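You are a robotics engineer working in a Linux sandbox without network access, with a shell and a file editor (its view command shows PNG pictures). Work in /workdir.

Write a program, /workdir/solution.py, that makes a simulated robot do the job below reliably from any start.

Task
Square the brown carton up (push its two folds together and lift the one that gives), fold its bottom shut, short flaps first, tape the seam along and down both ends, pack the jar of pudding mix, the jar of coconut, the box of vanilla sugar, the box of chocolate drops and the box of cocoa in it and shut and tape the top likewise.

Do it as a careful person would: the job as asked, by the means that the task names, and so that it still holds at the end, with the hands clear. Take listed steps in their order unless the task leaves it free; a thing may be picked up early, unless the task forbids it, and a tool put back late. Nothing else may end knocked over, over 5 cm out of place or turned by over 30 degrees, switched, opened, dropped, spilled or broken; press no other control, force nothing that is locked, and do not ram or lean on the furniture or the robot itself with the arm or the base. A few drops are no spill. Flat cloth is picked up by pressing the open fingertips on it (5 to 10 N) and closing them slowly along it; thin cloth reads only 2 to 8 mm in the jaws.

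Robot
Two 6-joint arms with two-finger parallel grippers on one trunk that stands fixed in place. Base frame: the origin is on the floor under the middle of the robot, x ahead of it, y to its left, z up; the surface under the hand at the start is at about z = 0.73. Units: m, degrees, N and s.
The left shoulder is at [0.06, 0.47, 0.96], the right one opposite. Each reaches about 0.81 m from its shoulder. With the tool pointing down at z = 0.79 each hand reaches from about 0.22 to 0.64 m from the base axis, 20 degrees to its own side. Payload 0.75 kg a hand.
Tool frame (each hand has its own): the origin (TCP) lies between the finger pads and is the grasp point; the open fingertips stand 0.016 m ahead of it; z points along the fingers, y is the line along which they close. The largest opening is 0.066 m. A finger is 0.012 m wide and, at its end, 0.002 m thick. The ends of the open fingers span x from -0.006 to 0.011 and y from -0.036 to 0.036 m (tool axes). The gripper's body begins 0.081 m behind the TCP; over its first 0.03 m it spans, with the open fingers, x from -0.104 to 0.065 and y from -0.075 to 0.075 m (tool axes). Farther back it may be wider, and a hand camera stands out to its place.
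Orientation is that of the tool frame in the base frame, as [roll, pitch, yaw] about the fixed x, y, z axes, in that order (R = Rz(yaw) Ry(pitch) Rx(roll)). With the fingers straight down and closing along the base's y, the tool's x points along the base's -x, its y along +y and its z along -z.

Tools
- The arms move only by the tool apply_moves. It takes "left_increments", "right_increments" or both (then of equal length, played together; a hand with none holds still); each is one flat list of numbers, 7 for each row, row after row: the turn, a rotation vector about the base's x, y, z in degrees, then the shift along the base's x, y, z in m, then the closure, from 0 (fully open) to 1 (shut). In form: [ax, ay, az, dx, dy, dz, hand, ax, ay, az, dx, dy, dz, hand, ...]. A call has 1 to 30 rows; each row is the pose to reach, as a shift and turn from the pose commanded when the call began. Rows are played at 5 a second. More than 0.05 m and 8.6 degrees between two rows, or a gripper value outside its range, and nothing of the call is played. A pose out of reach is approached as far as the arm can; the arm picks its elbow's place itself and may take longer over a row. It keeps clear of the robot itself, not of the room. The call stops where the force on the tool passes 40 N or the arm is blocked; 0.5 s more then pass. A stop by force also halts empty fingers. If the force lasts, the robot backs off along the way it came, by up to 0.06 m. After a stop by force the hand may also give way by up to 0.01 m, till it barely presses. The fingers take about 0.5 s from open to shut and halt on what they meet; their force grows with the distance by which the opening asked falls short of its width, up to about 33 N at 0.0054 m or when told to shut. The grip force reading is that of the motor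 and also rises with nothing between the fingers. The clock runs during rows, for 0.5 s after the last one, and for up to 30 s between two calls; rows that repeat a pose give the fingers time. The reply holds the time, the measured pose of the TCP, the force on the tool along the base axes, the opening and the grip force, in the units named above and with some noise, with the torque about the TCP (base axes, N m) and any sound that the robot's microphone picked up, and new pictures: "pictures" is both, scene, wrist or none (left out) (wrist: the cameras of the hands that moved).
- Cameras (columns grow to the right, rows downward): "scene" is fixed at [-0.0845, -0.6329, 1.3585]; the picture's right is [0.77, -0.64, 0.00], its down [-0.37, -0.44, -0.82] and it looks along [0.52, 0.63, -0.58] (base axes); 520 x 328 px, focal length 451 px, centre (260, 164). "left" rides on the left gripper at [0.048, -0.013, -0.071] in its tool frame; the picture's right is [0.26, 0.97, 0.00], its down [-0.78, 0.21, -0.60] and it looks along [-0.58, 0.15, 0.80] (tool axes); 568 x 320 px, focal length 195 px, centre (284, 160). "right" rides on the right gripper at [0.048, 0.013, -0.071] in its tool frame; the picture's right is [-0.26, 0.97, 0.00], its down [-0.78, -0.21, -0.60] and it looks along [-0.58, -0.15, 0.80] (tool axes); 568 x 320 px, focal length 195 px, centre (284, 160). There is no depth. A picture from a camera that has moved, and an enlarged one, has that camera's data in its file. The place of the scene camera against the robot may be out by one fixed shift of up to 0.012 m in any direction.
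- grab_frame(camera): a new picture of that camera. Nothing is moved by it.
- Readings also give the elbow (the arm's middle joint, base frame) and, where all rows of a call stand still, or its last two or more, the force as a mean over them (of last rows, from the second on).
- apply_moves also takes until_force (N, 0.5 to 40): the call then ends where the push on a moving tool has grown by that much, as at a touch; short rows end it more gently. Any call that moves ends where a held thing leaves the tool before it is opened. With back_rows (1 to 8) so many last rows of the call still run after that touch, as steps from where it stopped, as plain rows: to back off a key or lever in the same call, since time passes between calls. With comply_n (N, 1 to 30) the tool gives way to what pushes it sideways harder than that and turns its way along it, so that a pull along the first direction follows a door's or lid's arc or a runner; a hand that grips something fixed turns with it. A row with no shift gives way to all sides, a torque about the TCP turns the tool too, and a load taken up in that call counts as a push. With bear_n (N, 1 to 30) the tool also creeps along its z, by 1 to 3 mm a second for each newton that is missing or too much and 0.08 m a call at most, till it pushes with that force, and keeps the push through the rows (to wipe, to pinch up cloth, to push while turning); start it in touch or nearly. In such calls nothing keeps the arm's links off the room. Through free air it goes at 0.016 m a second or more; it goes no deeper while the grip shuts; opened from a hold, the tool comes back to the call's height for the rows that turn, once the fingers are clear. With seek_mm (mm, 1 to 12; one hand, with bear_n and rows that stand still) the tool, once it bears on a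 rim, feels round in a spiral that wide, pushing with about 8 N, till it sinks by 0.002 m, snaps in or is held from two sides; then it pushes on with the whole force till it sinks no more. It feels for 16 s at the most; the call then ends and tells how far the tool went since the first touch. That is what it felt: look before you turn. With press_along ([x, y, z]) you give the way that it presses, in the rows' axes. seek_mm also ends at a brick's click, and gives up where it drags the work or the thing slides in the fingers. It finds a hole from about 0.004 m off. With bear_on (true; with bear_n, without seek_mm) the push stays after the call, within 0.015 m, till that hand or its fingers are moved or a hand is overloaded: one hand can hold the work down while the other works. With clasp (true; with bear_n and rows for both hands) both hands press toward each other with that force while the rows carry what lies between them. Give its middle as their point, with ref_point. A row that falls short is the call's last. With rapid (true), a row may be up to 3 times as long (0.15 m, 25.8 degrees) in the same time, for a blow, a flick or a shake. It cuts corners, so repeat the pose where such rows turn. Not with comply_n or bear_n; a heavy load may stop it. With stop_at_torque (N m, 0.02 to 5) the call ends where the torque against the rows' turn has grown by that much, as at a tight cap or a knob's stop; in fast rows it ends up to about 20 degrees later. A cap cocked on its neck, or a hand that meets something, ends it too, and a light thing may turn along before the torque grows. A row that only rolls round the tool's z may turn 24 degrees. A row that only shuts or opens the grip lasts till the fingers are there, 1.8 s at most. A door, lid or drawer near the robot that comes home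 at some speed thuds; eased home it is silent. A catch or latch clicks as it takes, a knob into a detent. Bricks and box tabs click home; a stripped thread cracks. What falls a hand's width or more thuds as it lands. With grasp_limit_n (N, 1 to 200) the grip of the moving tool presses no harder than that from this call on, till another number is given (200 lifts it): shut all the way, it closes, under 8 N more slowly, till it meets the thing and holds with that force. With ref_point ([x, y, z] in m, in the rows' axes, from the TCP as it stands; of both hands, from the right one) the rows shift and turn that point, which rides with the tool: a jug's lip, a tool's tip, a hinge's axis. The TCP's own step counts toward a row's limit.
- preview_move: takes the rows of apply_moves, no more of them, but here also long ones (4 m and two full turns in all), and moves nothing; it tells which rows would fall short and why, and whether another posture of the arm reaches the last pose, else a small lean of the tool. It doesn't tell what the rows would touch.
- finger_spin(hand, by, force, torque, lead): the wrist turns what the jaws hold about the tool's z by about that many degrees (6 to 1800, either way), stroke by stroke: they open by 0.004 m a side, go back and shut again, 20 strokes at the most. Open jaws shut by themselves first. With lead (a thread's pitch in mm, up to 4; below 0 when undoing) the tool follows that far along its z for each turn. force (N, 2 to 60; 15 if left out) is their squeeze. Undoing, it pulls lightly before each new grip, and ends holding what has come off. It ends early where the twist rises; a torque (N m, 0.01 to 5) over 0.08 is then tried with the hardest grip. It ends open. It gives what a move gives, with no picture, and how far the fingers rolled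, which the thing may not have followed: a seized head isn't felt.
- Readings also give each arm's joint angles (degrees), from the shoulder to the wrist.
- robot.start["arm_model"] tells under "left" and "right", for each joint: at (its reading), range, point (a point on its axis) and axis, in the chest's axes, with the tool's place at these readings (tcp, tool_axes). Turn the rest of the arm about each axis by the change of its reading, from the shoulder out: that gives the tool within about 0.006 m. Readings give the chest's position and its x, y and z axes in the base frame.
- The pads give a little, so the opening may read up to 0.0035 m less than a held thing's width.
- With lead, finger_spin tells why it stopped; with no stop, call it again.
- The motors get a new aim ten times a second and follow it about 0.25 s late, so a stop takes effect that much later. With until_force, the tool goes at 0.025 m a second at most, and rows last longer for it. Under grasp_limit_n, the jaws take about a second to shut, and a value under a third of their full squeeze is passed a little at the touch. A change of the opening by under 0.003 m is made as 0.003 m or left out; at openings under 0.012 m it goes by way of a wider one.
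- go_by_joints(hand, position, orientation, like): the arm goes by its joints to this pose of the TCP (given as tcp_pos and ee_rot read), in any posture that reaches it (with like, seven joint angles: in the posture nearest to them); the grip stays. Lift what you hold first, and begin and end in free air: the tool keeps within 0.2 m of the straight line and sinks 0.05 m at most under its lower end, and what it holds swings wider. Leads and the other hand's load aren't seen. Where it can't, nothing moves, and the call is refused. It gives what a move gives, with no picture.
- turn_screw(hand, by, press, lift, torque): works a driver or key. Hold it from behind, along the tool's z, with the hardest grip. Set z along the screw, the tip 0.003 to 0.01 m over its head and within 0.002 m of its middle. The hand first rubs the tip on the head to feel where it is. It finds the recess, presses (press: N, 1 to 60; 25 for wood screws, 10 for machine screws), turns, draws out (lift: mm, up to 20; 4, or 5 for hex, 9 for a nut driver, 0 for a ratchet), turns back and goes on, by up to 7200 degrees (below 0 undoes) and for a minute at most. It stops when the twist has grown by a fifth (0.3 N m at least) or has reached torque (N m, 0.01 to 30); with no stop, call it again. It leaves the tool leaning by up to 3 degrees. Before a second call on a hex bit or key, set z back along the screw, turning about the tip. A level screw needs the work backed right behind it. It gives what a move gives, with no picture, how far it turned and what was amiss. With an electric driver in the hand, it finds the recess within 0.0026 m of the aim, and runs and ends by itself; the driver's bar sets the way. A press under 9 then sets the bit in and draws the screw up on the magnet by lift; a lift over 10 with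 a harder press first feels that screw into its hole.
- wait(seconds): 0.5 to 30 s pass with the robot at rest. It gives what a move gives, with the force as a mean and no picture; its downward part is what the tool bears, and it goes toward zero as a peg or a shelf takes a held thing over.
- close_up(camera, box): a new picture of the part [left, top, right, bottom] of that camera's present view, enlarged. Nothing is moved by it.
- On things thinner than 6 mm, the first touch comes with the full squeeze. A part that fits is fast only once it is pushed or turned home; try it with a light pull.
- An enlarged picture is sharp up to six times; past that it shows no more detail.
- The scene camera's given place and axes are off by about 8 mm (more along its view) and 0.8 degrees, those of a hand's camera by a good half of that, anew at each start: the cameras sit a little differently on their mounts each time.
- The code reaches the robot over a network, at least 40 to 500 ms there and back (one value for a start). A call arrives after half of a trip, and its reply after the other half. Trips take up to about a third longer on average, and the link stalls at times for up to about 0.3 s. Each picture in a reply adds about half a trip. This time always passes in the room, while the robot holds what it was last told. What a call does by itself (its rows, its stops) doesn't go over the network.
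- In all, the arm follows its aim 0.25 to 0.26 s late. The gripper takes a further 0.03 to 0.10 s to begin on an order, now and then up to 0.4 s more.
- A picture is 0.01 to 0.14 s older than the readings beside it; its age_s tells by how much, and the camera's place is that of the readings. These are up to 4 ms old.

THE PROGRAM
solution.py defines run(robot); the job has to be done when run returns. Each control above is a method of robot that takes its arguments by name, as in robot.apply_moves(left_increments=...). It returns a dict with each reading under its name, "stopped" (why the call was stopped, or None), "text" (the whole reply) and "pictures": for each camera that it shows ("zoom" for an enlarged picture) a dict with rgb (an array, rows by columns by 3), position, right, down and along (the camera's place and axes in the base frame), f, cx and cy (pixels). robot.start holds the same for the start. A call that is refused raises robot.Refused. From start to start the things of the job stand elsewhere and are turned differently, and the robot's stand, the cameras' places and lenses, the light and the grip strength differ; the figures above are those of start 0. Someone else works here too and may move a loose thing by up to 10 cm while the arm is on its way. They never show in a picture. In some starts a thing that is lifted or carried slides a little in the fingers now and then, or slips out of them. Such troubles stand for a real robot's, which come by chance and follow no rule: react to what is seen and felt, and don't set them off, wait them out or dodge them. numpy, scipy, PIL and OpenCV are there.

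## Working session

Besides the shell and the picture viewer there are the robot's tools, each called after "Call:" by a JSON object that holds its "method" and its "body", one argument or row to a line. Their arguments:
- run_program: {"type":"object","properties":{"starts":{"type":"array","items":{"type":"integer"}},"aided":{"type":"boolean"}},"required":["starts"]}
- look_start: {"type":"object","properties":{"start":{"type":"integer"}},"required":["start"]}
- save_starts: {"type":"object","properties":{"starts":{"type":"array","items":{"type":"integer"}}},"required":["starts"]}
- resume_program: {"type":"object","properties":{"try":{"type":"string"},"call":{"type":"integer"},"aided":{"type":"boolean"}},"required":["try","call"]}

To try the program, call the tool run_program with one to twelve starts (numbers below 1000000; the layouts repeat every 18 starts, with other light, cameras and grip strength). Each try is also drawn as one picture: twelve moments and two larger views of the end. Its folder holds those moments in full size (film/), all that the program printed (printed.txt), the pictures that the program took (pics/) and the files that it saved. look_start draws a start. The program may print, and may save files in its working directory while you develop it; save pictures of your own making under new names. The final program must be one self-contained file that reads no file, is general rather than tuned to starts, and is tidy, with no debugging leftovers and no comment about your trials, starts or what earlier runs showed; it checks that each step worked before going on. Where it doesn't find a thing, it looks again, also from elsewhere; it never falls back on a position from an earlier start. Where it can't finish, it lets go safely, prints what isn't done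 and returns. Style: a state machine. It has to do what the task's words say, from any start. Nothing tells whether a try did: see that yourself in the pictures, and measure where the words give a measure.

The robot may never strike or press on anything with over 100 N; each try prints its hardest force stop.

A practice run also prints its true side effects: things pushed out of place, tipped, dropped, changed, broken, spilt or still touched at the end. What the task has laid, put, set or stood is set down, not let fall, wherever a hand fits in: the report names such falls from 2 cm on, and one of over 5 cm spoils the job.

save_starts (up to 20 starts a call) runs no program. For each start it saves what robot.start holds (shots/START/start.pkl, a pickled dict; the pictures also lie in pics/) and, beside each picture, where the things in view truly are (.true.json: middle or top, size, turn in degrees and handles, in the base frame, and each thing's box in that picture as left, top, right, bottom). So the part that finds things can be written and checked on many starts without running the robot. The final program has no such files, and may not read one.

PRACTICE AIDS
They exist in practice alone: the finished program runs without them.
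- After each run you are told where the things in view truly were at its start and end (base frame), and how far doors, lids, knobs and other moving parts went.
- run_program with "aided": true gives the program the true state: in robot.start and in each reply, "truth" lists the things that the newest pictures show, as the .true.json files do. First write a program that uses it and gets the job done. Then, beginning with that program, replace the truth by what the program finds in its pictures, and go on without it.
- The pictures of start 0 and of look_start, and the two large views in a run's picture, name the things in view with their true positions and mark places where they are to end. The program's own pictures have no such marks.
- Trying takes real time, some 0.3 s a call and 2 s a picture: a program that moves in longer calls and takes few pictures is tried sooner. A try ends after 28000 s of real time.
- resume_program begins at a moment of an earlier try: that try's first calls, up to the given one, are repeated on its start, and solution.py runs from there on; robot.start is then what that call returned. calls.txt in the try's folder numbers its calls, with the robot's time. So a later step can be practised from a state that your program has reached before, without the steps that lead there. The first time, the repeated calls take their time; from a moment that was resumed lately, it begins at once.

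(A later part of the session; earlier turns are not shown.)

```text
truly, at the start (base frame, m): brown carton middle [0.397, -0.267, 0.732], turned -94.0 degrees; jar of pudding mix middle [0.28, 0.176, 0.763], turned 153.0 degrees; brown carton inside top [0.352, -0.264, 0.808], turned -94.0 degrees; jar of coconut middle [0.367, 0.196, 0.763], turned 3.0 degrees; box of vanilla sugar middle [0.393, 0.018, 0.748], turned -107.0 degrees; box of chocolate drops middle [0.465, 0.025, 0.749], turned 101.0 degrees; box of cocoa middle [0.558, 0.048, 0.761], turned 88.0 degrees; brown carton left wall middle [0.399, -0.232, 0.738], turned to 2.0 degrees (shut 90.0, open 0.0); brown carton front bottom flap middle [0.308, -0.261, 0.732], turned to 0.0 degrees (shut 90.0, open 0.0); brown carton left bottom flap middle [0.314, -0.226, 0.738], turned to 0.0 degrees (shut 90.0, open 0.0); brown carton back wall middle [0.387, -0.416, 0.741], turned to 178.0 degrees (shut 90.0, open 0.0); brown carton back bottom flap middle [0.298, -0.41, 0.741], turned to 0.0 degrees (shut 90.0, open 0.0); brown carton left top flap middle [0.484, -0.237, 0.738], turned to 0.0 degrees (shut 90.0, open 0.0); brown carton front top flap middle [0.485, -0.273, 0.732], turned to 0.0 degrees (shut 90.0, open 0.0); brown carton back top flap middle [0.475, -0.422, 0.741], turned to 0.0 degrees (shut 90.0, open 0.0); carton leaflet middle [0.704, -0.29, 0.863], turned -90.0 degrees
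truly, at the end (base frame, m): brown carton middle [0.367, -0.217, 0.782], turned 148.0 degrees; brown carton front top flap middle [0.387, -0.184, 0.833], turned to 90.2 degrees (shut 90.0, open 0.0); red tape gun middle [0.411, -0.633, 0.759], turned 9.0 degrees; brown carton left top flap middle [0.468, -0.191, 0.829], turned to 90.0 degrees (shut 90.0, open 0.0); brown carton left wall middle [0.501, -0.21, 0.782], turned to 88.2 degrees (shut 90.0, open 0.0); brown carton right top flap middle [0.344, -0.11, 0.829], turned to 90.0 degrees (shut 90.0, open 0.0); brown carton back top flap middle [0.425, -0.117, 0.833], turned to 90.3 degrees (shut 90.0, open 0.0); brown carton right wall middle [0.311, -0.091, 0.782], turned to 88.2 degrees (shut 90.0, open 0.0); carton leaflet middle [0.704, -0.29, 0.863], turned -90.0 degrees; brown carton back wall middle [0.445, -0.084, 0.782], turned to 91.8 degrees (shut 90.0, open 0.0)
truly, parts that move: brown carton left wall turns from 90 (shut) to 0 (open) degrees: 2 at the start, 2 to 135 on the way, 88.2 at the end; brown carton front bottom flap turns from 90 (shut) to 0 (open) degrees: 0 at the start, -4.5 to 90.3 on the way, 90 at the end; brown carton left bottom flap turns from 90 (shut) to 0 (open) degrees: 0 at the start, -9 to 132.4 on the way, 89.7 at the end; brown carton back wall turns from 90 (shut) to 0 (open) degrees: 178 at the start, 45 to 178 on the way, 91.8 at the end; brown carton back bottom flap turns from 90 (shut) to 0 (open) degrees: 0 at the start, -8.6 to 90.7 on the way, 90 at the end; brown carton left top flap turns from 90 (shut) to 0 (open) degrees: 0 at the start, -4.8 to 110.4 on the way, 90 at the end; brown carton front top flap turns from 90 (shut) to 0 (open) degrees: 0 at the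 start, -76.7 to 90.3 on the way, 90.2 at the end; brown carton back top flap turns from 90 (shut) to 0 (open) degrees: 0 at the start, -77.3 to 90.4 on the way, 90.3 at the end

start 5: the program ran to its end; ended at 1079 s after 617 calls; force stops 0; side effects: none; picture: runs/079_start5/film.png
truly, at the start (base frame, m): brown carton middle [0.363, -0.14, 0.732], turned -86.0 degrees; jar of pudding mix middle [0.359, 0.111, 0.763], turned -153.0 degrees; brown carton inside top [0.319, -0.143, 0.808], turned -86.0 degrees; jar of coconut middle [0.374, 0.202, 0.763], turned 153.0 degrees; box of vanilla sugar middle [0.48, 0.06, 0.748], turned -127.0 degrees; box of chocolate drops middle [0.502, 0.17, 0.749], turned -12.0 degrees; box of cocoa middle [0.506, 0.253, 0.761], turned -93.0 degrees; brown carton left bottom flap middle [0.276, -0.11, 0.738], turned to 0.0 degrees (shut 90.0, open 0.0); brown carton front bottom flap middle [0.274, -0.146, 0.732], turned to 0.0 degrees (shut 90.0, open 0.0); brown carton left wall middle [0.361, -0.105, 0.738], turned to 2.0 degrees (shut 90.0, open 0.0); brown carton left top flap middle [0.446, -0.099, 0.738], turned to 0.0 degrees (shut 90.0, open 0.0); brown carton back bottom flap middle [0.284, -0.295, 0.741], turned to 0.0 degrees (shut 90.0, open 0.0); brown carton front top flap middle [0.452, -0.134, 0.732], turned to 0.0 degrees (shut 90.0, open 0.0); brown carton back wall middle [0.373, -0.29, 0.741], turned to 178.0 degrees (shut 90.0, open 0.0); brown carton back top flap middle [0.461, -0.284, 0.741], turned to 0.0 degrees (shut 90.0, open 0.0)
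truly, at the end (base frame, m): brown carton middle [0.364, -0.207, 0.782], turned 146.0 degrees; red tape gun middle [0.469, -0.517, 0.759], turned 8.0 degrees; brown carton front top flap middle [0.386, -0.175, 0.833], turned to 90.2 degrees (shut 90.0, open 0.0); brown carton left top flap middle [0.465, -0.183, 0.829], turned to 90.0 degrees (shut 90.0, open 0.0); brown carton left wall middle [0.498, -0.203, 0.782], turned to 87.7 degrees (shut 90.0, open 0.0); brown carton right top flap middle [0.344, -0.099, 0.829], turned to 90.0 degrees (shut 90.0, open 0.0); brown carton back top flap middle [0.424, -0.107, 0.833], turned to 90.3 degrees (shut 90.0, open 0.0); brown carton right wall middle [0.312, -0.079, 0.782], turned to 87.7 degrees (shut 90.0, open 0.0); brown carton back wall middle [0.445, -0.076, 0.782], turned to 92.3 degrees (shut 90.0, open 0.0)
truly, parts that move: brown carton left bottom flap turns from 90 (shut) to 0 (open) degrees: 0 at the start, -6.5 to 132.5 on the way, 89.7 at the end; brown carton front bottom flap turns from 90 (shut) to 0 (open) degrees: 0 at the start, -4.3 to 90.3 on the way, 90 at the end; brown carton left wall turns from 90 (shut) to 0 (open) degrees: 2 at the start, 2 to 135 on the way, 87.7 at the end; brown carton left top flap turns from 90 (shut) to 0 (open) degrees: 0 at the start, -5.3 to 110.7 on the way, 90 at the end; brown carton back bottom flap turns from 90 (shut) to 0 (open) degrees: 0 at the start, -7.5 to 90.6 on the way, 90 at the end; brown carton front top flap turns from 90 (shut) to 0 (open) degrees: 0 at the start, -76.3 to 90.3 on the way, 90.2 at the end; brown carton back wall turns from 90 (shut) to 0 (open) degrees: 178 at the start, 45 to 178 on the way, 92.3 at the end; brown carton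 back top flap turns from 90 (shut) to 0 (open) degrees: 0 at the start, -75.1 to 90.3 on the way, 90.3 at the end

start 6: the program ran to its end; ended at 922 s after 526 calls; force stops 1, the hardest at 40 N; side effects: carton back top is still touched; carton left top is still touched; carton right top is still touched; picture: runs/079_start6/film.png
truly, at the start (base frame, m): brown carton middle [0.478, -0.082, 0.732], turned -80.0 degrees; jar of pudding mix middle [0.309, 0.116, 0.763], turned 13.0 degrees; brown carton inside top [0.434, -0.089, 0.808], turned -80.0 degrees; jar of coconut middle [0.399, 0.283, 0.763], turned 140.0 degrees; box of vanilla sugar middle [0.414, 0.16, 0.748], turned -124.0 degrees; box of chocolate drops middle [0.633, 0.156, 0.749], turned 112.0 degrees; box of cocoa middle [0.583, 0.255, 0.761], turned 130.0 degrees; brown carton left bottom flap middle [0.389, -0.062, 0.738], turned to 0.0 degrees (shut 90.0, open 0.0); brown carton front bottom flap middle [0.391, -0.097, 0.732], turned to 0.0 degrees (shut 90.0, open 0.0); brown carton left wall middle [0.472, -0.047, 0.738], turned to 2.0 degrees (shut 90.0, open 0.0); brown carton back bottom flap middle [0.416, -0.245, 0.741], turned to 0.0 degrees (shut 90.0, open 0.0); brown carton back wall middle [0.504, -0.229, 0.741], turned to 178.0 degrees (shut 90.0, open 0.0); brown carton left top flap middle [0.556, -0.033, 0.738], turned to 0.0 degrees (shut 90.0, open 0.0); brown carton front top flap middle [0.566, -0.067, 0.732], turned to 0.0 degrees (shut 90.0, open 0.0)
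truly, at the end (base frame, m): brown carton middle [0.375, -0.197, 0.782], turned 145.0 degrees; jar of pudding mix middle [0.462, -0.211, 0.77], turned -132.0 degrees; brown carton inside top [0.419, -0.133, 0.738], turned 145.0 degrees; jar of coconut middle [0.499, -0.14, 0.77], turned -62.0 degrees; box of vanilla sugar middle [0.404, -0.166, 0.753], turned 9.0 degrees; box of chocolate drops middle [0.375, -0.097, 0.756], turned 103.0 degrees; box of cocoa middle [0.434, -0.108, 0.764], turned -164.0 degrees; brown carton back top flap middle [0.455, -0.077, 0.87], turned to 15.3 degrees (shut 90.0, open 0.0); brown carton front top flap middle [0.36, -0.218, 0.861], turned to -42.6 degrees (shut 90.0, open 0.0); brown carton right top flap middle [0.357, -0.09, 0.834], turned to 82.4 degrees (shut 90.0, open 0.0); brown carton left top flap middle [0.479, -0.176, 0.838], turned to 76.5 degrees (shut 90.0, open 0.0); brown carton front bottom flap middle [0.397, -0.165, 0.732], turned to 90.0 degrees (shut 90.0, open 0.0); brown carton back wall middle [0.461, -0.069, 0.782], turned to 90.9 degrees (shut 90.0, open 0.0); brown carton left bottom flap middle [0.478, -0.175, 0.735], turned to 89.7 degrees (shut 90.0, open 0.0); brown carton right bottom flap middle [0.357, -0.09, 0.735], turned to 89.7 degrees (shut 90.0, open 0.0); brown carton back bottom flap middle [0.439, -0.1, 0.732], turned to 90.0 degrees (shut 90.0, open 0.0)
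truly, parts that move: brown carton left bottom flap turns from 90 (shut) to 0 (open) degrees: 0 at the start, -7.7 to 132.3 on the way, 89.7 at the end; brown carton front bottom flap turns from 90 (shut) to 0 (open) degrees: 0 at the start, -4.4 to 90.3 on the way, 90 at the end; brown carton left wall turns from 90 (shut) to 0 (open) degrees: 2 at the start, 2 to 135 on the way, 87.4 at the end; brown carton back bottom flap turns from 90 (shut) to 0 (open) degrees: 0 at the start, -6.6 to 90.7 on the way, 90 at the end; brown carton back wall turns from 90 (shut) to 0 (open) degrees: 178 at the start, 45 to 178 on the way, 90.9 at the end; brown carton left top flap turns from 90 (shut) to 0 (open) degrees: 0 at the start, -5.2 to 109.9 on the way, 76.5 at the end; brown carton front top flap turns from 90 (shut) to 0 (open) degrees: 0 at the start, -75.8 to 1.8 on the way, -42.6 at the end; brown carton back top flap turns from 90 (shut) to 0 (open) degrees: 0 at the start, -75.9 to 15.7 on the way, 15.3 at the end

start 8: the program ran to its end; ended at 1108 s after 650 calls; force stops 0; side effects: none; picture: runs/079_start8/film.png
truly, at the start (base frame, m): brown carton middle [0.388, -0.12, 0.732], turned -94.0 degrees; jar of pudding mix middle [0.469, 0.168, 0.763], turned -107.0 degrees; brown carton inside top [0.343, -0.117, 0.808], turned -94.0 degrees; jar of coconut middle [0.322, 0.05, 0.763], turned 66.0 degrees; box of vanilla sugar middle [0.427, 0.044, 0.748], turned -156.0 degrees; box of chocolate drops middle [0.319, 0.199, 0.749], turned -146.0 degrees; box of cocoa middle [0.552, 0.012, 0.761], turned 34.0 degrees; brown carton back wall middle [0.377, -0.27, 0.741], turned to 178.0 degrees (shut 90.0, open 0.0); brown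 carton back top flap middle [0.466, -0.276, 0.741], turned to 0.0 degrees (shut 90.0, open 0.0); brown carton back bottom flap middle [0.289, -0.263, 0.741], turned to 0.0 degrees (shut 90.0, open 0.0); brown carton left wall middle [0.39, -0.085, 0.738], turned to 2.0 degrees (shut 90.0, open 0.0); brown carton front top flap middle [0.477, -0.127, 0.732], turned to 0.0 degrees (shut 90.0, open 0.0); brown carton front bottom flap middle [0.299, -0.114, 0.732], turned to 0.0 degrees (shut 90.0, open 0.0); brown carton left top flap middle [0.475, -0.091, 0.738], turned to 0.0 degrees (shut 90.0, open 0.0); brown carton left bottom flap middle [0.306, -0.079, 0.738], turned to 0.0 degrees (shut 90.0, open 0.0); red tape gun middle [0.436, -0.532, 0.759], turned -9.0 degrees
truly, at the end (base frame, m): brown carton middle [0.358, -0.207, 0.782], turned 148.0 degrees; red tape gun middle [0.442, -0.527, 0.759], turned 1.0 degrees; brown carton front top flap middle [0.378, -0.174, 0.833], turned to 90.2 degrees (shut 90.0, open 0.0); brown carton left top flap middle [0.458, -0.18, 0.829], turned to 90.0 degrees (shut 90.0, open 0.0); brown carton left wall middle [0.491, -0.199, 0.782], turned to 87.7 degrees (shut 90.0, open 0.0); brown carton right top flap middle [0.334, -0.1, 0.829], turned to 90.0 degrees (shut 90.0, open 0.0); brown carton back top flap middle [0.414, -0.106, 0.833], turned to 90.3 degrees (shut 90.0, open 0.0); brown carton right wall middle [0.301, -0.081, 0.782], turned to 87.7 degrees (shut 90.0, open 0.0); brown carton back wall middle [0.434, -0.073, 0.782], turned to 92.3 degrees (shut 90.0, open 0.0)
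truly, parts that move: brown carton back wall turns from 90 (shut) to 0 (open) degrees: 178 at the start, 45 to 178 on the way, 92.3 at the end; brown carton back top flap turns from 90 (shut) to 0 (open) degrees: 0 at the start, -79.4 to 90.3 on the way, 90.3 at the end; brown carton back bottom flap turns from 90 (shut) to 0 (open) degrees: 0 at the start, -9.2 to 90.6 on the way, 90 at the end; brown carton left wall turns from 90 (shut) to 0 (open) degrees: 2 at the start, 2 to 135 on the way, 87.7 at the end; brown carton front top flap turns from 90 (shut) to 0 (open) degrees: 0 at the start, -77.8 to 90.3 on the way, 90.2 at the end; brown carton front bottom flap turns from 90 (shut) to 0 (open) degrees: 0 at the start, -4.3 to 90.3 on the way, 90 at the end; brown carton left top flap turns from 90 (shut) to 0 (open) degrees: 0 at the start, -5.2 to 109.9 on the way, 90 at the end; brown carton left bottom flap turns from 90 (shut) to 0 (open) degrees: 0 at the start, -8.3 to 132.2 on the way, 89.7 at the end

start 9: the program ran to its end; ended at 344 s after 186 calls; force stops 0; side effects: none; picture: runs/079_start9/film.png
truly, at the start (base frame, m): jar of pudding mix middle [0.441, 0.078, 0.763], turned 50.0 degrees; brown carton inside top [0.444, -0.107, 0.808], turned -103.0 degrees; jar of coconut middle [0.34, 0.119, 0.763], turned -102.0 degrees; box of vanilla sugar middle [0.616, 0.265, 0.748], turned -158.0 degrees; box of chocolate drops middle [0.614, 0.135, 0.749], turned -172.0 degrees; box of cocoa middle [0.508, 0.234, 0.761], turned 6.0 degrees; brown carton front bottom flap middle [0.401, -0.096, 0.732], turned to 0.0 degrees (shut 90.0, open 0.0); brown carton left bottom flap middle [0.413, -0.063, 0.738], turned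 to 0.0 degrees (shut 90.0, open 0.0); brown carton back bottom flap middle [0.366, -0.242, 0.741], turned to 0.0 degrees (shut 90.0, open 0.0); brown carton left wall middle [0.496, -0.083, 0.738], turned to 2.0 degrees (shut 90.0, open 0.0); brown carton back wall middle [0.453, -0.263, 0.741], turned to 178.0 degrees (shut 90.0, open 0.0); brown carton left top flap middle [0.578, -0.103, 0.738], turned to 0.0 degrees (shut 90.0, open 0.0)
truly, at the end (base frame, m): jar of pudding mix middle [0.482, 0.484, 0.763], turned 98.0 degrees; brown carton inside top [0.401, -0.094, 0.808], turned -96.0 degrees; jar of coconut middle [0.464, 0.343, 0.763], turned -69.0 degrees; box of vanilla sugar middle [0.384, 0.424, 0.748], turned -146.0 degrees; box of chocolate drops middle [0.439, 0.604, 0.749], turned -127.0 degrees; box of cocoa middle [0.344, 0.302, 0.761], turned 2.0 degrees; red tape gun middle [0.445, -0.496, 0.759], turned 15.0 degrees; brown carton right wall middle [0.426, -0.283, 0.734], turned to 2.0 degrees (shut 90.0, open 0.0); brown carton back bottom flap middle [0.341, -0.238, 0.741], turned to 0.0 degrees (shut 90.0, open 0.0); brown carton back wall middle [0.43, -0.248, 0.741], turned to 178.0 degrees (shut 90.0, open 0.0); brown carton back top flap middle [0.518, -0.257, 0.741], turned to 0.0 degrees (shut 90.0, open 0.0); brown carton front bottom flap middle [0.357, -0.089, 0.732], turned to 0.0 degrees (shut 90.0, open 0.0)
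truly, parts that move: brown carton front bottom flap turns from 90 (shut) to 0 (open) degrees: 0 at the start, 0 to 0 on the way, 0 at the end; brown carton left bottom flap turns from 90 (shut) to 0 (open) degrees: 0 at the start, 0 to 0 on the way, 0 at the end; brown carton back bottom flap turns from 90 (shut) to 0 (open) degrees: 0 at the start, 0 to 0 on the way, 0 at the end; brown carton left wall turns from 90 (shut) to 0 (open) degrees: 2 at the start, 2 to 2 on the way, 2 at the end; brown carton back wall turns from 90 (shut) to 0 (open) degrees: 178 at the start, 178 to 178 on the way, 178 at the end; brown carton left top flap turns from 90 (shut) to 0 (open) degrees: 0 at the start, 0 to 0 on the way, 0 at the end; brown carton front top flap turns from 90 (shut) to 0 (open) degrees: 0 at the start, 0 to 0 on the way, 0 at the end; brown carton back top flap turns from 90 (shut) to 0 (open) degrees: 0 at the start, 0 to 0 on the way, 0 at the end

start 13: the program ran to its end; ended at 345 s after 186 calls; force stops 0; side effects: none; picture: runs/079_start13/film.png
truly, at the start (base frame, m): brown carton middle [0.357, -0.221, 0.732], turned -65.0 degrees; jar of pudding mix middle [0.447, 0.21, 0.763], turned 8.0 degrees; brown carton inside top [0.316, -0.24, 0.808], turned -65.0 degrees; jar of coconut middle [0.365, 0.203, 0.763], turned 172.0 degrees; box of vanilla sugar middle [0.324, -0.023, 0.748], turned 168.0 degrees; box of chocolate drops middle [0.446, 0.015, 0.749], turned 99.0 degrees; box of cocoa middle [0.564, 0.204, 0.761], turned -123.0 degrees; brown carton left wall middle [0.342, -0.189, 0.738], turned to 2.0 degrees (shut 90.0, open 0.0); brown carton left bottom flap middle [0.265, -0.225, 0.738], turned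 to 0.0 degrees (shut 90.0, open 0.0); brown carton front bottom flap middle [0.276, -0.259, 0.732], turned to 0.0 degrees (shut 90.0, open 0.0); brown carton left top flap middle [0.419, -0.154, 0.738], turned to 0.0 degrees (shut 90.0, open 0.0); brown carton back wall middle [0.42, -0.357, 0.741], turned to 178.0 degrees (shut 90.0, open 0.0); brown carton back bottom flap middle [0.339, -0.395, 0.741], turned to 0.0 degrees (shut 90.0, open 0.0); brown carton front top flap middle [0.437, -0.184, 0.732], turned to 0.0 degrees (shut 90.0, open 0.0); brown carton back top flap middle [0.501, -0.32, 0.741], turned to 0.0 degrees (shut 90.0, open 0.0)
truly, at the end (base frame, m): jar of pudding mix middle [0.463, 0.443, 0.763], turned 37.0 degrees; brown carton inside top [0.365, -0.162, 0.808], turned -75.0 degrees; jar of coconut middle [0.443, 0.323, 0.763], turned -168.0 degrees; box of vanilla sugar middle [0.322, 0.304, 0.748], turned -163.0 degrees; box of chocolate drops middle [0.545, 0.362, 0.749], turned 136.0 degrees; box of cocoa middle [0.442, 0.563, 0.761], turned -83.0 degrees; brown carton back bottom flap middle [0.362, -0.318, 0.741], turned to 0.0 degrees (shut 90.0, open 0.0); brown carton back wall middle [0.448, -0.294, 0.741], turned to 178.0 degrees (shut 90.0, open 0.0); brown carton front bottom flap middle [0.323, -0.173, 0.732], turned to 0.1 degrees (shut 90.0, open 0.0); brown carton left bottom flap middle [0.317, -0.138, 0.738], turned to 0.0 degrees (shut 90.0, open 0.0); brown carton left wall middle [0.399, -0.116, 0.738], turned to 2.0 degrees (shut 90.0, open 0.0); brown carton back top flap middle [0.533, -0.271, 0.741], turned to 0.0 degrees (shut 90.0, open 0.0); brown carton front top flap middle [0.494, -0.126, 0.732], turned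 to 0.1 degrees (shut 90.0, open 0.0); brown carton left top flap middle [0.481, -0.094, 0.738], turned to 0.0 degrees (shut 90.0, open 0.0); red tape gun middle [0.446, -0.644, 0.759], turned -1.0 degrees
truly, parts that move: brown carton left wall turns from 90 (shut) to 0 (open) degrees: 2 at the start, 2 to 2 on the way, 2 at the end; brown carton left bottom flap turns from 90 (shut) to 0 (open) degrees: 0 at the start, 0 to 0 on the way, 0 at the end; brown carton front bottom flap turns from 90 (shut) to 0 (open) degrees: 0 at the start, 0 to 0.1 on the way, 0.1 at the end; brown carton left top flap turns from 90 (shut) to 0 (open) degrees: 0 at the start, 0 to 0 on the way, 0 at the end; brown carton back wall turns from 90 (shut) to 0 (open) degrees: 178 at the start, 178 to 178 on the way, 178 at the end; brown carton back bottom flap turns from 90 (shut) to 0 (open) degrees: 0 at the start, 0 to 0 on the way, 0 at the end; brown carton front top flap turns from 90 (shut) to 0 (open) degrees: 0 at the start, 0 to 0.1 on the way, 0.1 at the end; brown carton back top flap turns from 90 (shut) to 0 (open) degrees: 0 at the start, 0 to 0 on the way, 0 at the end

start 14: the program ran to its end; ended at 273 s after 150 calls; force stops 1, the hardest at 40 N; side effects: carton back is still touched; picture: runs/079_start14/film.png
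truly, at the start (base frame, m): brown carton middle [0.375, -0.265, 0.732], turned -90.0 degrees; jar of pudding mix middle [0.285, -0.05, 0.763], turned -92.0 degrees; brown carton inside top [0.33, -0.265, 0.808], turned -90.0 degrees; jar of coconut middle [0.34, 0.114, 0.763], turned 56.0 degrees; box of vanilla sugar middle [0.369, -0.027, 0.748], turned 87.0 degrees; box of chocolate drops middle [0.535, -0.139, 0.749], turned -98.0 degrees; box of cocoa middle [0.517, 0.082, 0.761], turned 113.0 degrees; brown carton left wall middle [0.375, -0.23, 0.738], turned to 2.0 degrees (shut 90.0, open 0.0); brown carton back wall middle [0.375, -0.415, 0.741], turned to 178.0 degrees (shut 90.0, open 0.0); brown carton left bottom flap middle [0.29, -0.23, 0.738], turned to 0.0 degrees (shut 90.0, open 0.0); brown carton back bottom flap middle [0.286, -0.415, 0.741], turned to 0.0 degrees (shut 90.0, open 0.0); brown carton left top flap middle [0.46, -0.23, 0.738], turned to 0.0 degrees (shut 90.0, open 0.0); brown carton back top flap middle [0.464, -0.415, 0.741], turned to 0.0 degrees (shut 90.0, open 0.0); brown carton front bottom flap middle [0.286, -0.265, 0.732], turned to 0.0 degrees (shut 90.0, open 0.0); brown carton front top flap middle [0.464, -0.265, 0.732], turned to 0.0 degrees (shut 90.0, open 0.0); red tape gun middle [0.404, -0.681, 0.759], turned 10.0 degrees
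truly, at the end (base frame, m): brown carton middle [0.378, -0.264, 0.732], turned -90.0 degrees; jar of pudding mix middle [0.501, 0.418, 0.763], turned -32.0 degrees; brown carton inside top [0.333, -0.264, 0.809], turned -90.0 degrees; jar of coconut middle [0.458, 0.297, 0.763], turned 84.0 degrees; box of vanilla sugar middle [0.318, 0.297, 0.748], turned 112.0 degrees; box of chocolate drops middle [0.377, 0.416, 0.749], turned 22.0 degrees; box of cocoa middle [0.48, 0.556, 0.761], turned 165.0 degrees; brown carton back wall middle [0.377, -0.414, 0.741], turned to 178.0 degrees (shut 90.0, open 0.0); brown carton back bottom flap middle [0.288, -0.414, 0.741], turned to 0.0 degrees (shut 90.0, open 0.0); brown carton back top flap middle [0.466, -0.415, 0.741], turned to 0.0 degrees (shut 90.0, open 0.0); brown carton left wall middle [0.378, -0.229, 0.739], turned to 2.0 degrees (shut 90.0, open 0.0); brown carton front bottom flap middle [0.289, -0.264, 0.732], turned to 0.1 degrees (shut 90.0, open 0.0); brown carton front top flap middle [0.467, -0.265, 0.732], turned to 0.1 degrees (shut 90.0, open 0.0); brown carton left bottom flap middle [0.293, -0.229, 0.739], turned to 0.0 degrees (shut 90.0, open 0.0); brown carton left top flap middle [0.463, -0.23, 0.739], turned to 0.0 degrees (shut 90.0, open 0.0); carton leaflet middle [0.704, -0.34, 0.863], turned -90.0 degrees
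truly, parts that move: brown carton left wall turns from 90 (shut) to 0 (open) degrees: 2 at the start, 2 to 2 on the way, 2 at the end; brown carton back wall turns from 90 (shut) to 0 (open) degrees: 178 at the start, 178 to 178 on the way, 178 at the end; brown carton left bottom flap turns from 90 (shut) to 0 (open) degrees: 0 at the start, 0 to 0 on the way, 0 at the end; brown carton back bottom flap turns from 90 (shut) to 0 (open) degrees: 0 at the start, 0 to 0 on the way, 0 at the end; brown carton left top flap turns from 90 (shut) to 0 (open) degrees: 0 at the start, 0 to 0 on the way, 0 at the end; brown carton back top flap turns from 90 (shut) to 0 (open) degrees: 0 at the start, 0 to 0 on the way, 0 at the end; brown carton front bottom flap turns from 90 (shut) to 0 (open) degrees: 0 at the start, 0 to 0.1 on the way, 0.1 at the end; brown carton front top flap turns from 90 (shut) to 0 (open) degrees: 0 at the start, 0 to 0.1 on the way, 0.1 at the end

start 15: the program ran to its end; ended at 1278 s after 616 calls; force stops 0; side effects: none; picture: runs/079_start15/film.png
truly, at the start (base frame, m): jar of pudding mix middle [0.342, 0.039, 0.763], turned -177.0 degrees; brown carton inside top [0.366, -0.17, 0.808], turned -85.0 degrees; jar of coconut middle [0.458, 0.146, 0.763], turned 45.0 degrees; box of vanilla sugar middle [0.339, 0.197, 0.748], turned 158.0 degrees; box of chocolate drops middle [0.631, 0.171, 0.749], turned 46.0 degrees; box of cocoa middle [0.504, 0.269, 0.761], turned -164.0 degrees; brown carton left wall middle [0.407, -0.131, 0.738], turned to 2.0 degrees (shut 90.0, open 0.0); brown carton left bottom flap middle [0.322, -0.139, 0.738], turned to 0.0 degrees (shut 90.0, open 0.0); brown carton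 front bottom flap middle [0.322, -0.174, 0.732], turned to 0.0 degrees (shut 90.0, open 0.0); brown carton left top flap middle [0.491, -0.123, 0.738], turned to 0.0 degrees (shut 90.0, open 0.0); brown carton front top flap middle [0.499, -0.158, 0.732], turned to 0.0 degrees (shut 90.0, open 0.0); brown carton back wall middle [0.423, -0.315, 0.741], turned to 178.0 degrees (shut 90.0, open 0.0); brown carton back bottom flap middle [0.335, -0.323, 0.741], turned to 0.0 degrees (shut 90.0, open 0.0); brown carton back top flap middle [0.512, -0.307, 0.741], turned to 0.0 degrees (shut 90.0, open 0.0); carton leaflet middle [0.797, -0.151, 0.863], turned -103.0 degrees
truly, at the end (base frame, m): brown carton middle [0.364, -0.219, 0.782], turned 146.0 degrees; brown carton front top flap middle [0.386, -0.187, 0.833], turned to 90.2 degrees (shut 90.0, open 0.0); brown carton left top flap middle [0.465, -0.196, 0.829], turned to 90.0 degrees (shut 90.0, open 0.0); brown carton left wall middle [0.498, -0.216, 0.782], turned to 87.6 degrees (shut 90.0, open 0.0); red tape gun middle [0.547, -0.572, 0.759], turned 0.0 degrees; brown carton right top flap middle [0.344, -0.111, 0.829], turned to 90.0 degrees (shut 90.0, open 0.0); brown carton back top flap middle [0.424, -0.12, 0.833], turned to 90.3 degrees (shut 90.0, open 0.0); brown carton right wall middle [0.312, -0.091, 0.782], turned to 87.6 degrees (shut 90.0, open 0.0); brown carton back wall middle [0.445, -0.088, 0.782], turned to 92.4 degrees (shut 90.0, open 0.0)
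truly, parts that move: brown carton left wall turns from 90 (shut) to 0 (open) degrees: 2 at the start, 2 to 135 on the way, 87.6 at the end; brown carton left bottom flap turns from 90 (shut) to 0 (open) degrees: 0 at the start, -7.2 to 131.6 on the way, 89.7 at the end; brown carton front bottom flap turns from 90 (shut) to 0 (open) degrees: 0 at the start, -4.5 to 90.3 on the way, 90 at the end; brown carton left top flap turns from 90 (shut) to 0 (open) degrees: 0 at the start, -4.9 to 109 on the way, 90 at the end; brown carton front top flap turns from 90 (shut) to 0 (open) degrees: 0 at the start, -73.9 to 90.3 on the way, 90.2 at the end; brown carton back wall turns from 90 (shut) to 0 (open) degrees: 178 at the start, 45 to 178 on the way, 92.4 at the end; brown carton back bottom flap turns from 90 (shut) to 0 (open) degrees: 0 at the start, -6.2 to 90.6 on the way, 90 at the end; brown carton back top flap turns from 90 (shut) to 0 (open) degrees: 0 at the start, -75.9 to 90.3 on the way, 90.3 at the end

start 17: the program ran to its end; ended at 382 s after 182 calls; force stops 0; side effects: none; picture: runs/079_start17/film.png
truly, at the start (base frame, m): brown carton middle [0.354, -0.101, 0.732], turned -69.0 degrees; jar of pudding mix middle [0.527, 0.218, 0.763], turned -101.0 degrees; brown carton inside top [0.313, -0.117, 0.808], turned -69.0 degrees; jar of coconut middle [0.375, 0.29, 0.763], turned 97.0 degrees; box of vanilla sugar middle [0.503, 0.121, 0.748], turned 121.0 degrees; box of chocolate drops middle [0.394, 0.097, 0.749], turned -15.0 degrees; box of cocoa middle [0.32, 0.208, 0.761], turned 119.0 degrees; brown carton left wall middle [0.342, -0.068, 0.738], turned to 2.0 degrees (shut 90.0, open 0.0); brown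 carton left bottom flap middle [0.262, -0.098, 0.738], turned to 0.0 degrees (shut 90.0, open 0.0); brown carton front bottom flap middle [0.271, -0.133, 0.732], turned to 0.0 degrees (shut 90.0, open 0.0); brown carton left top flap middle [0.421, -0.037, 0.738], turned to 0.0 degrees (shut 90.0, open 0.0); brown carton front top flap middle [0.437, -0.069, 0.732], turned to 0.0 degrees (shut 90.0, open 0.0); brown carton back wall middle [0.408, -0.241, 0.741], turned to 178.0 degrees (shut 90.0, open 0.0); brown carton back bottom flap middle [0.325, -0.272, 0.741], turned to 0.0 degrees (shut 90.0, open 0.0); brown carton back top flap middle [0.491, -0.209, 0.741], turned to 0.0 degrees (shut 90.0, open 0.0)
truly, at the end (base frame, m): brown carton middle [0.338, -0.165, 0.856], turned -75.0 degrees; jar of pudding mix middle [0.463, 0.58, 0.763], turned -57.0 degrees; brown carton inside top [0.412, -0.145, 0.901], turned -75.0 degrees; jar of coconut middle [0.375, 0.29, 0.763], turned 97.0 degrees; box of vanilla sugar middle [0.364, 0.501, 0.748], turned 165.0 degrees; box of chocolate drops middle [0.485, 0.46, 0.749], turned 33.0 degrees; box of cocoa middle [0.485, 0.343, 0.761], turned 147.0 degrees; brown carton back bottom flap middle [0.486, -0.126, 0.945], turned to 1.4 degrees (shut 90.0, open 0.0); brown carton back wall middle [0.487, -0.125, 0.856], turned to 90.2 degrees (shut 90.0, open 0.0); brown carton left bottom flap middle [0.383, -0.037, 0.941], turned to -0.4 degrees (shut 90.0, open 0.0); brown carton right bottom flap middle [0.441, -0.253, 0.941], turned to 0.5 degrees (shut 90.0, open 0.0); brown carton front bottom flap middle [0.338, -0.165, 0.945], turned to 0.1 degrees (shut 90.0, open 0.0); brown carton left wall middle [0.383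, -0.037, 0.856], turned to 89.8 degrees (shut 90.0, open 0.0); brown carton right wall middle [0.442, -0.253, 0.856], turned to 89.8 degrees (shut 90.0, open 0.0); brown carton back top flap middle [0.486, -0.126, 0.768], turned to 1.2 degrees (shut 90.0, open 0.0); brown carton left top flap middle [0.383, -0.037, 0.772], turned to -0.5 degrees (shut 90.0, open 0.0)
truly, parts that move: brown carton left wall turns from 90 (shut) to 0 (open) degrees: 2 at the start, 2 to 135 on the way, 89.8 at the end; brown carton left bottom flap turns from 90 (shut) to 0 (open) degrees: 0 at the start, -8.2 to 0.5 on the way, -0.4 at the end; brown carton front bottom flap turns from 90 (shut) to 0 (open) degrees: 0 at the start, -2.2 to 0.1 on the way, 0.1 at the end; brown carton left top flap turns from 90 (shut) to 0 (open) degrees: 0 at the start, -0.5 to 0 on the way, -0.5 at the end; brown carton front top flap turns from 90 (shut) to 0 (open) degrees: 0 at the start, 0 to 1.3 on the way, 1.1 at the end; brown carton back wall turns from 90 (shut) to 0 (open) degrees: 178 at the start, 45 to 178 on the way, 90.2 at the end; brown carton back bottom flap turns from 90 (shut) to 0 (open) degrees: 0 at the start, -9 to 1.4 on the way, 1.4 at the end; brown carton back top flap turns from 90 (shut) to 0 (open) degrees: 0 at the start, 0 to 1.2 on the way, 1.2 at the end
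```

```bash
cd /workdir; for s in 1 9 13 14 6 17; do echo "=== $s"; ls runs/079_start$s | head -20 | tr '\n' ' '; echo; tail -n 14 runs/079_start$s/log.txt | cut -c1-220; tail -n 8 runs/079_start$s/printed.txt | cut -c1-200; done
```

```text
=== 1
calls.txt film film.png log.txt m148.pkl m158.pkl m169.pkl m180.pkl m191.pkl m201.pkl pics printed.txt s129.pkl solution.py survey.pkl 
   measured #169 lying q 0.75/1 [ 0.421 -0.154] [8. 2.] err [ 1.1 -2.8  0.2] w=2.0
   slid #174 11.0 |  | lag [-1.  1. -2.] [2. 1. 0.] F 9 17
== position call 176 t 294 real 457 cpu 14
   measured #180 lying q 0.81/1 [ 0.422 -0.154] [7. 2.] err [ 1.  -2.7  0.2] w=2.0
   slid #185 11.0 |  | lag [-2.  1. -1.] [-1. -0.  0.] F 8 16
== position call 187 t 312 real 482 cpu 14
   measured #191 lying q 0.79/1 [ 0.423 -0.153] [6. 2.] err [ 1.  -2.4  0.1] w=2.0
   slid #195 11.0 |  | lag [-3.  1.  0.] [ 0. -0.  0.] F 8 16
== position call 197 t 329 real 507 cpu 14
   measured #201 lying q 0.78/1 [ 0.423 -0.154] [6. 2.] err [ 1.2 -2.8  0.1] w=2.0
giving up: sliding the carton has failed 5 times
== finish call 202 t 335 real 517 cpu 15
Not done: squaring the carton up, shutting the bottom, taping the bottom, packing the jar of pudding mix, packing the jar of coconut, packing the box of vanilla sugar, packing the box of chocolate drops, packing the box 
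== END None call 206 t 342 real 525 cpu 15
=== 9
calls.txt film film.png log.txt m126.pkl m137.pkl m148.pkl m158.pkl m169.pkl m180.pkl pics printed.txt solution.py survey.pkl 
   measured #148 lying q 0.81/1 [ 0.443 -0.104] [-8.  2.] err [-4.6 -3.6 -0.8] w=2.0
   slid #152 11.6 |  | lag [-0. -0. -3.] [-1. -2.  0.] F 9 18
== position call 154 t 289 real 440 cpu 15
   measured #158 lying q 0.81/1 [ 0.44  -0.103] [-7.  2.] err [-5.2 -3.8 -0.7] w=2.0
   slid #163 11.6 |  | lag [-1.  1. -2.] [-1. -1.  0.] F 8 18
== position call 165 t 308 real 465 cpu 15
   measured #169 lying q 0.83/1 [ 0.44  -0.103] [-7.  2.] err [-4.8 -3.7 -0.7] w=2.0
   slid #174 11.7 |  | lag [-1.  1. -1.] [-0. -0. -0.] F 9 19
== position call 176 t 328 real 492 cpu 15
   measured #180 lying q 0.81/1 [ 0.441 -0.102] [-7.  2.] err [-5.1 -3.6 -0.8] w=2.0
giving up: sliding the carton has failed 5 times
== finish call 181 t 334 real 502 cpu 16
Not done: squaring the carton up, shutting the bottom, taping the bottom, packing the jar of pudding mix, packing the jar of coconut, packing the box of vanilla sugar, packing the box of chocolate drops, packing the box 
== END None call 186 t 344 real 515 cpu 16
=== 13
calls.txt film film.png log.txt m126.pkl m137.pkl m148.pkl m159.pkl m170.pkl m181.pkl pics printed.txt s94.pkl solution.py survey.pkl 
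   measured #148 lying q 0.87/1 [ 0.415 -0.159] [15.  2.] err [ 8.5 -3.8 -0.8] w=2.0
   slid #153 15.2 |  | lag [-2.  2. -3.] [-0. -2.  0.] F 7 14
== position call 155 t 290 real 443 cpu 15
   measured #159 lying q 0.90/1 [ 0.416 -0.154] [15.  2.] err [ 8.6 -3.6 -0.7] w=2.0
   slid #164 15.2 |  | lag [-4.  1. -2.] [ 1. -0.  0.] F 7 15
== position call 166 t 310 real 471 cpu 15
   measured #170 lying q 0.89/1 [ 0.416 -0.154] [15.  2.] err [ 8.6 -3.4 -0.8] w=2.0
   slid #175 15.2 |  | lag [-3.  3. -1.] [-1.  0.  0.] F 8 15
== position call 177 t 331 real 498 cpu 15
   measured #181 lying q 0.89/1 [ 0.417 -0.153] [14.  2.] err [ 8.5 -3.4 -0.9] w=2.0
giving up: sliding the carton has failed 5 times
== finish call 182 t 337 real 508 cpu 16
Not done: squaring the carton up, shutting the bottom, taping the bottom, packing the jar of pudding mix, packing the jar of coconut, packing the box of vanilla sugar, packing the box of chocolate drops, packing the box 
== END None call 186 t 345 real 518 cpu 16
=== 14
calls.txt film film.png log.txt m145.pkl pics printed.txt s128.pkl s97.pkl solution.py survey.pkl 
Traceback (most recent call last):
  File "solution.py", line 2188, in run_
    job.step(); after(job, s)
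    ~~~~~~~~^^
  File "solution.py", line 1169, in step
    self.state = getattr(self, self.state)()
                 ~~~~~~~~~~~~~~~~~~~~~~~~~^^
  File "solution.py", line 1197, in recover
    self.back_off(hand)
    ~~~~~~~~~~~~~^^^^^^
  File "solution.py", line 1218, in back_off
    ways = [-arm.R[:, 2]] * along + [Z, unit(Z + unit(SHOULDER[hand] - arm.p)), -arm.R[:, 2]]
           ~~~~~~~~~~~~~~~^~~~~~~
TypeError: can't multiply sequence by non-int of type 'numpy.bool'
=== 6
calls.txt film film.png log.txt m111.pkl m122.pkl m145.pkl m171.pkl m189.pkl m194.pkl m207.pkl m220.pkl m241.pkl m309.pkl m324.pkl m342.pkl m347.pkl m358.pkl m371.pkl m397.pkl 
Traceback (most recent call last):
  File "solution.py", line 2188, in run_
    job.step(); after(job, s)
    ~~~~~~~~^^
  File "solution.py", line 1169, in step
    self.state = getattr(self, self.state)()
                 ~~~~~~~~~~~~~~~~~~~~~~~~~^^
  File "solution.py", line 1197, in recover
    self.back_off(hand)
    ~~~~~~~~~~~~~^^^^^^
  File "solution.py", line 1218, in back_off
    ways = [-arm.R[:, 2]] * along + [Z, unit(Z + unit(SHOULDER[hand] - arm.p)), -arm.R[:, 2]]
           ~~~~~~~~~~~~~~~^~~~~~~
TypeError: can't multiply sequence by non-int of type 'numpy.bool'
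=== 17
calls.txt film film.png log.txt m112.pkl m123.pkl m133.pkl m153.pkl m169.pkl pics printed.txt s54.pkl solution.py survey.pkl 
Traceback (most recent call last):
  File "solution.py", line 2188, in run_
    job.step(); after(job, s)
    ~~~~~~~~^^
  File "solution.py", line 1169, in step
    self.state = getattr(self, self.state)()
                 ~~~~~~~~~~~~~~~~~~~~~~~~~^^
  File "solution.py", line 1197, in recover
    self.back_off(hand)
    ~~~~~~~~~~~~~^^^^^^
  File "solution.py", line 1218, in back_off
    ways = [-arm.R[:, 2]] * along + [Z, unit(Z + unit(SHOULDER[hand] - arm.p)), -arm.R[:, 2]]
           ~~~~~~~~~~~~~~~^~~~~~~
TypeError: can't multiply sequence by non-int of type 'numpy.bool'
```

```bash
cd /workdir; wc -l src/*.py
```

```text
   266 src/a_geom.py
   259 src/b_rig.py
   551 src/c_vis.py
   951 src/d_job.py
     2 src/z_run.py
  2029 total
```

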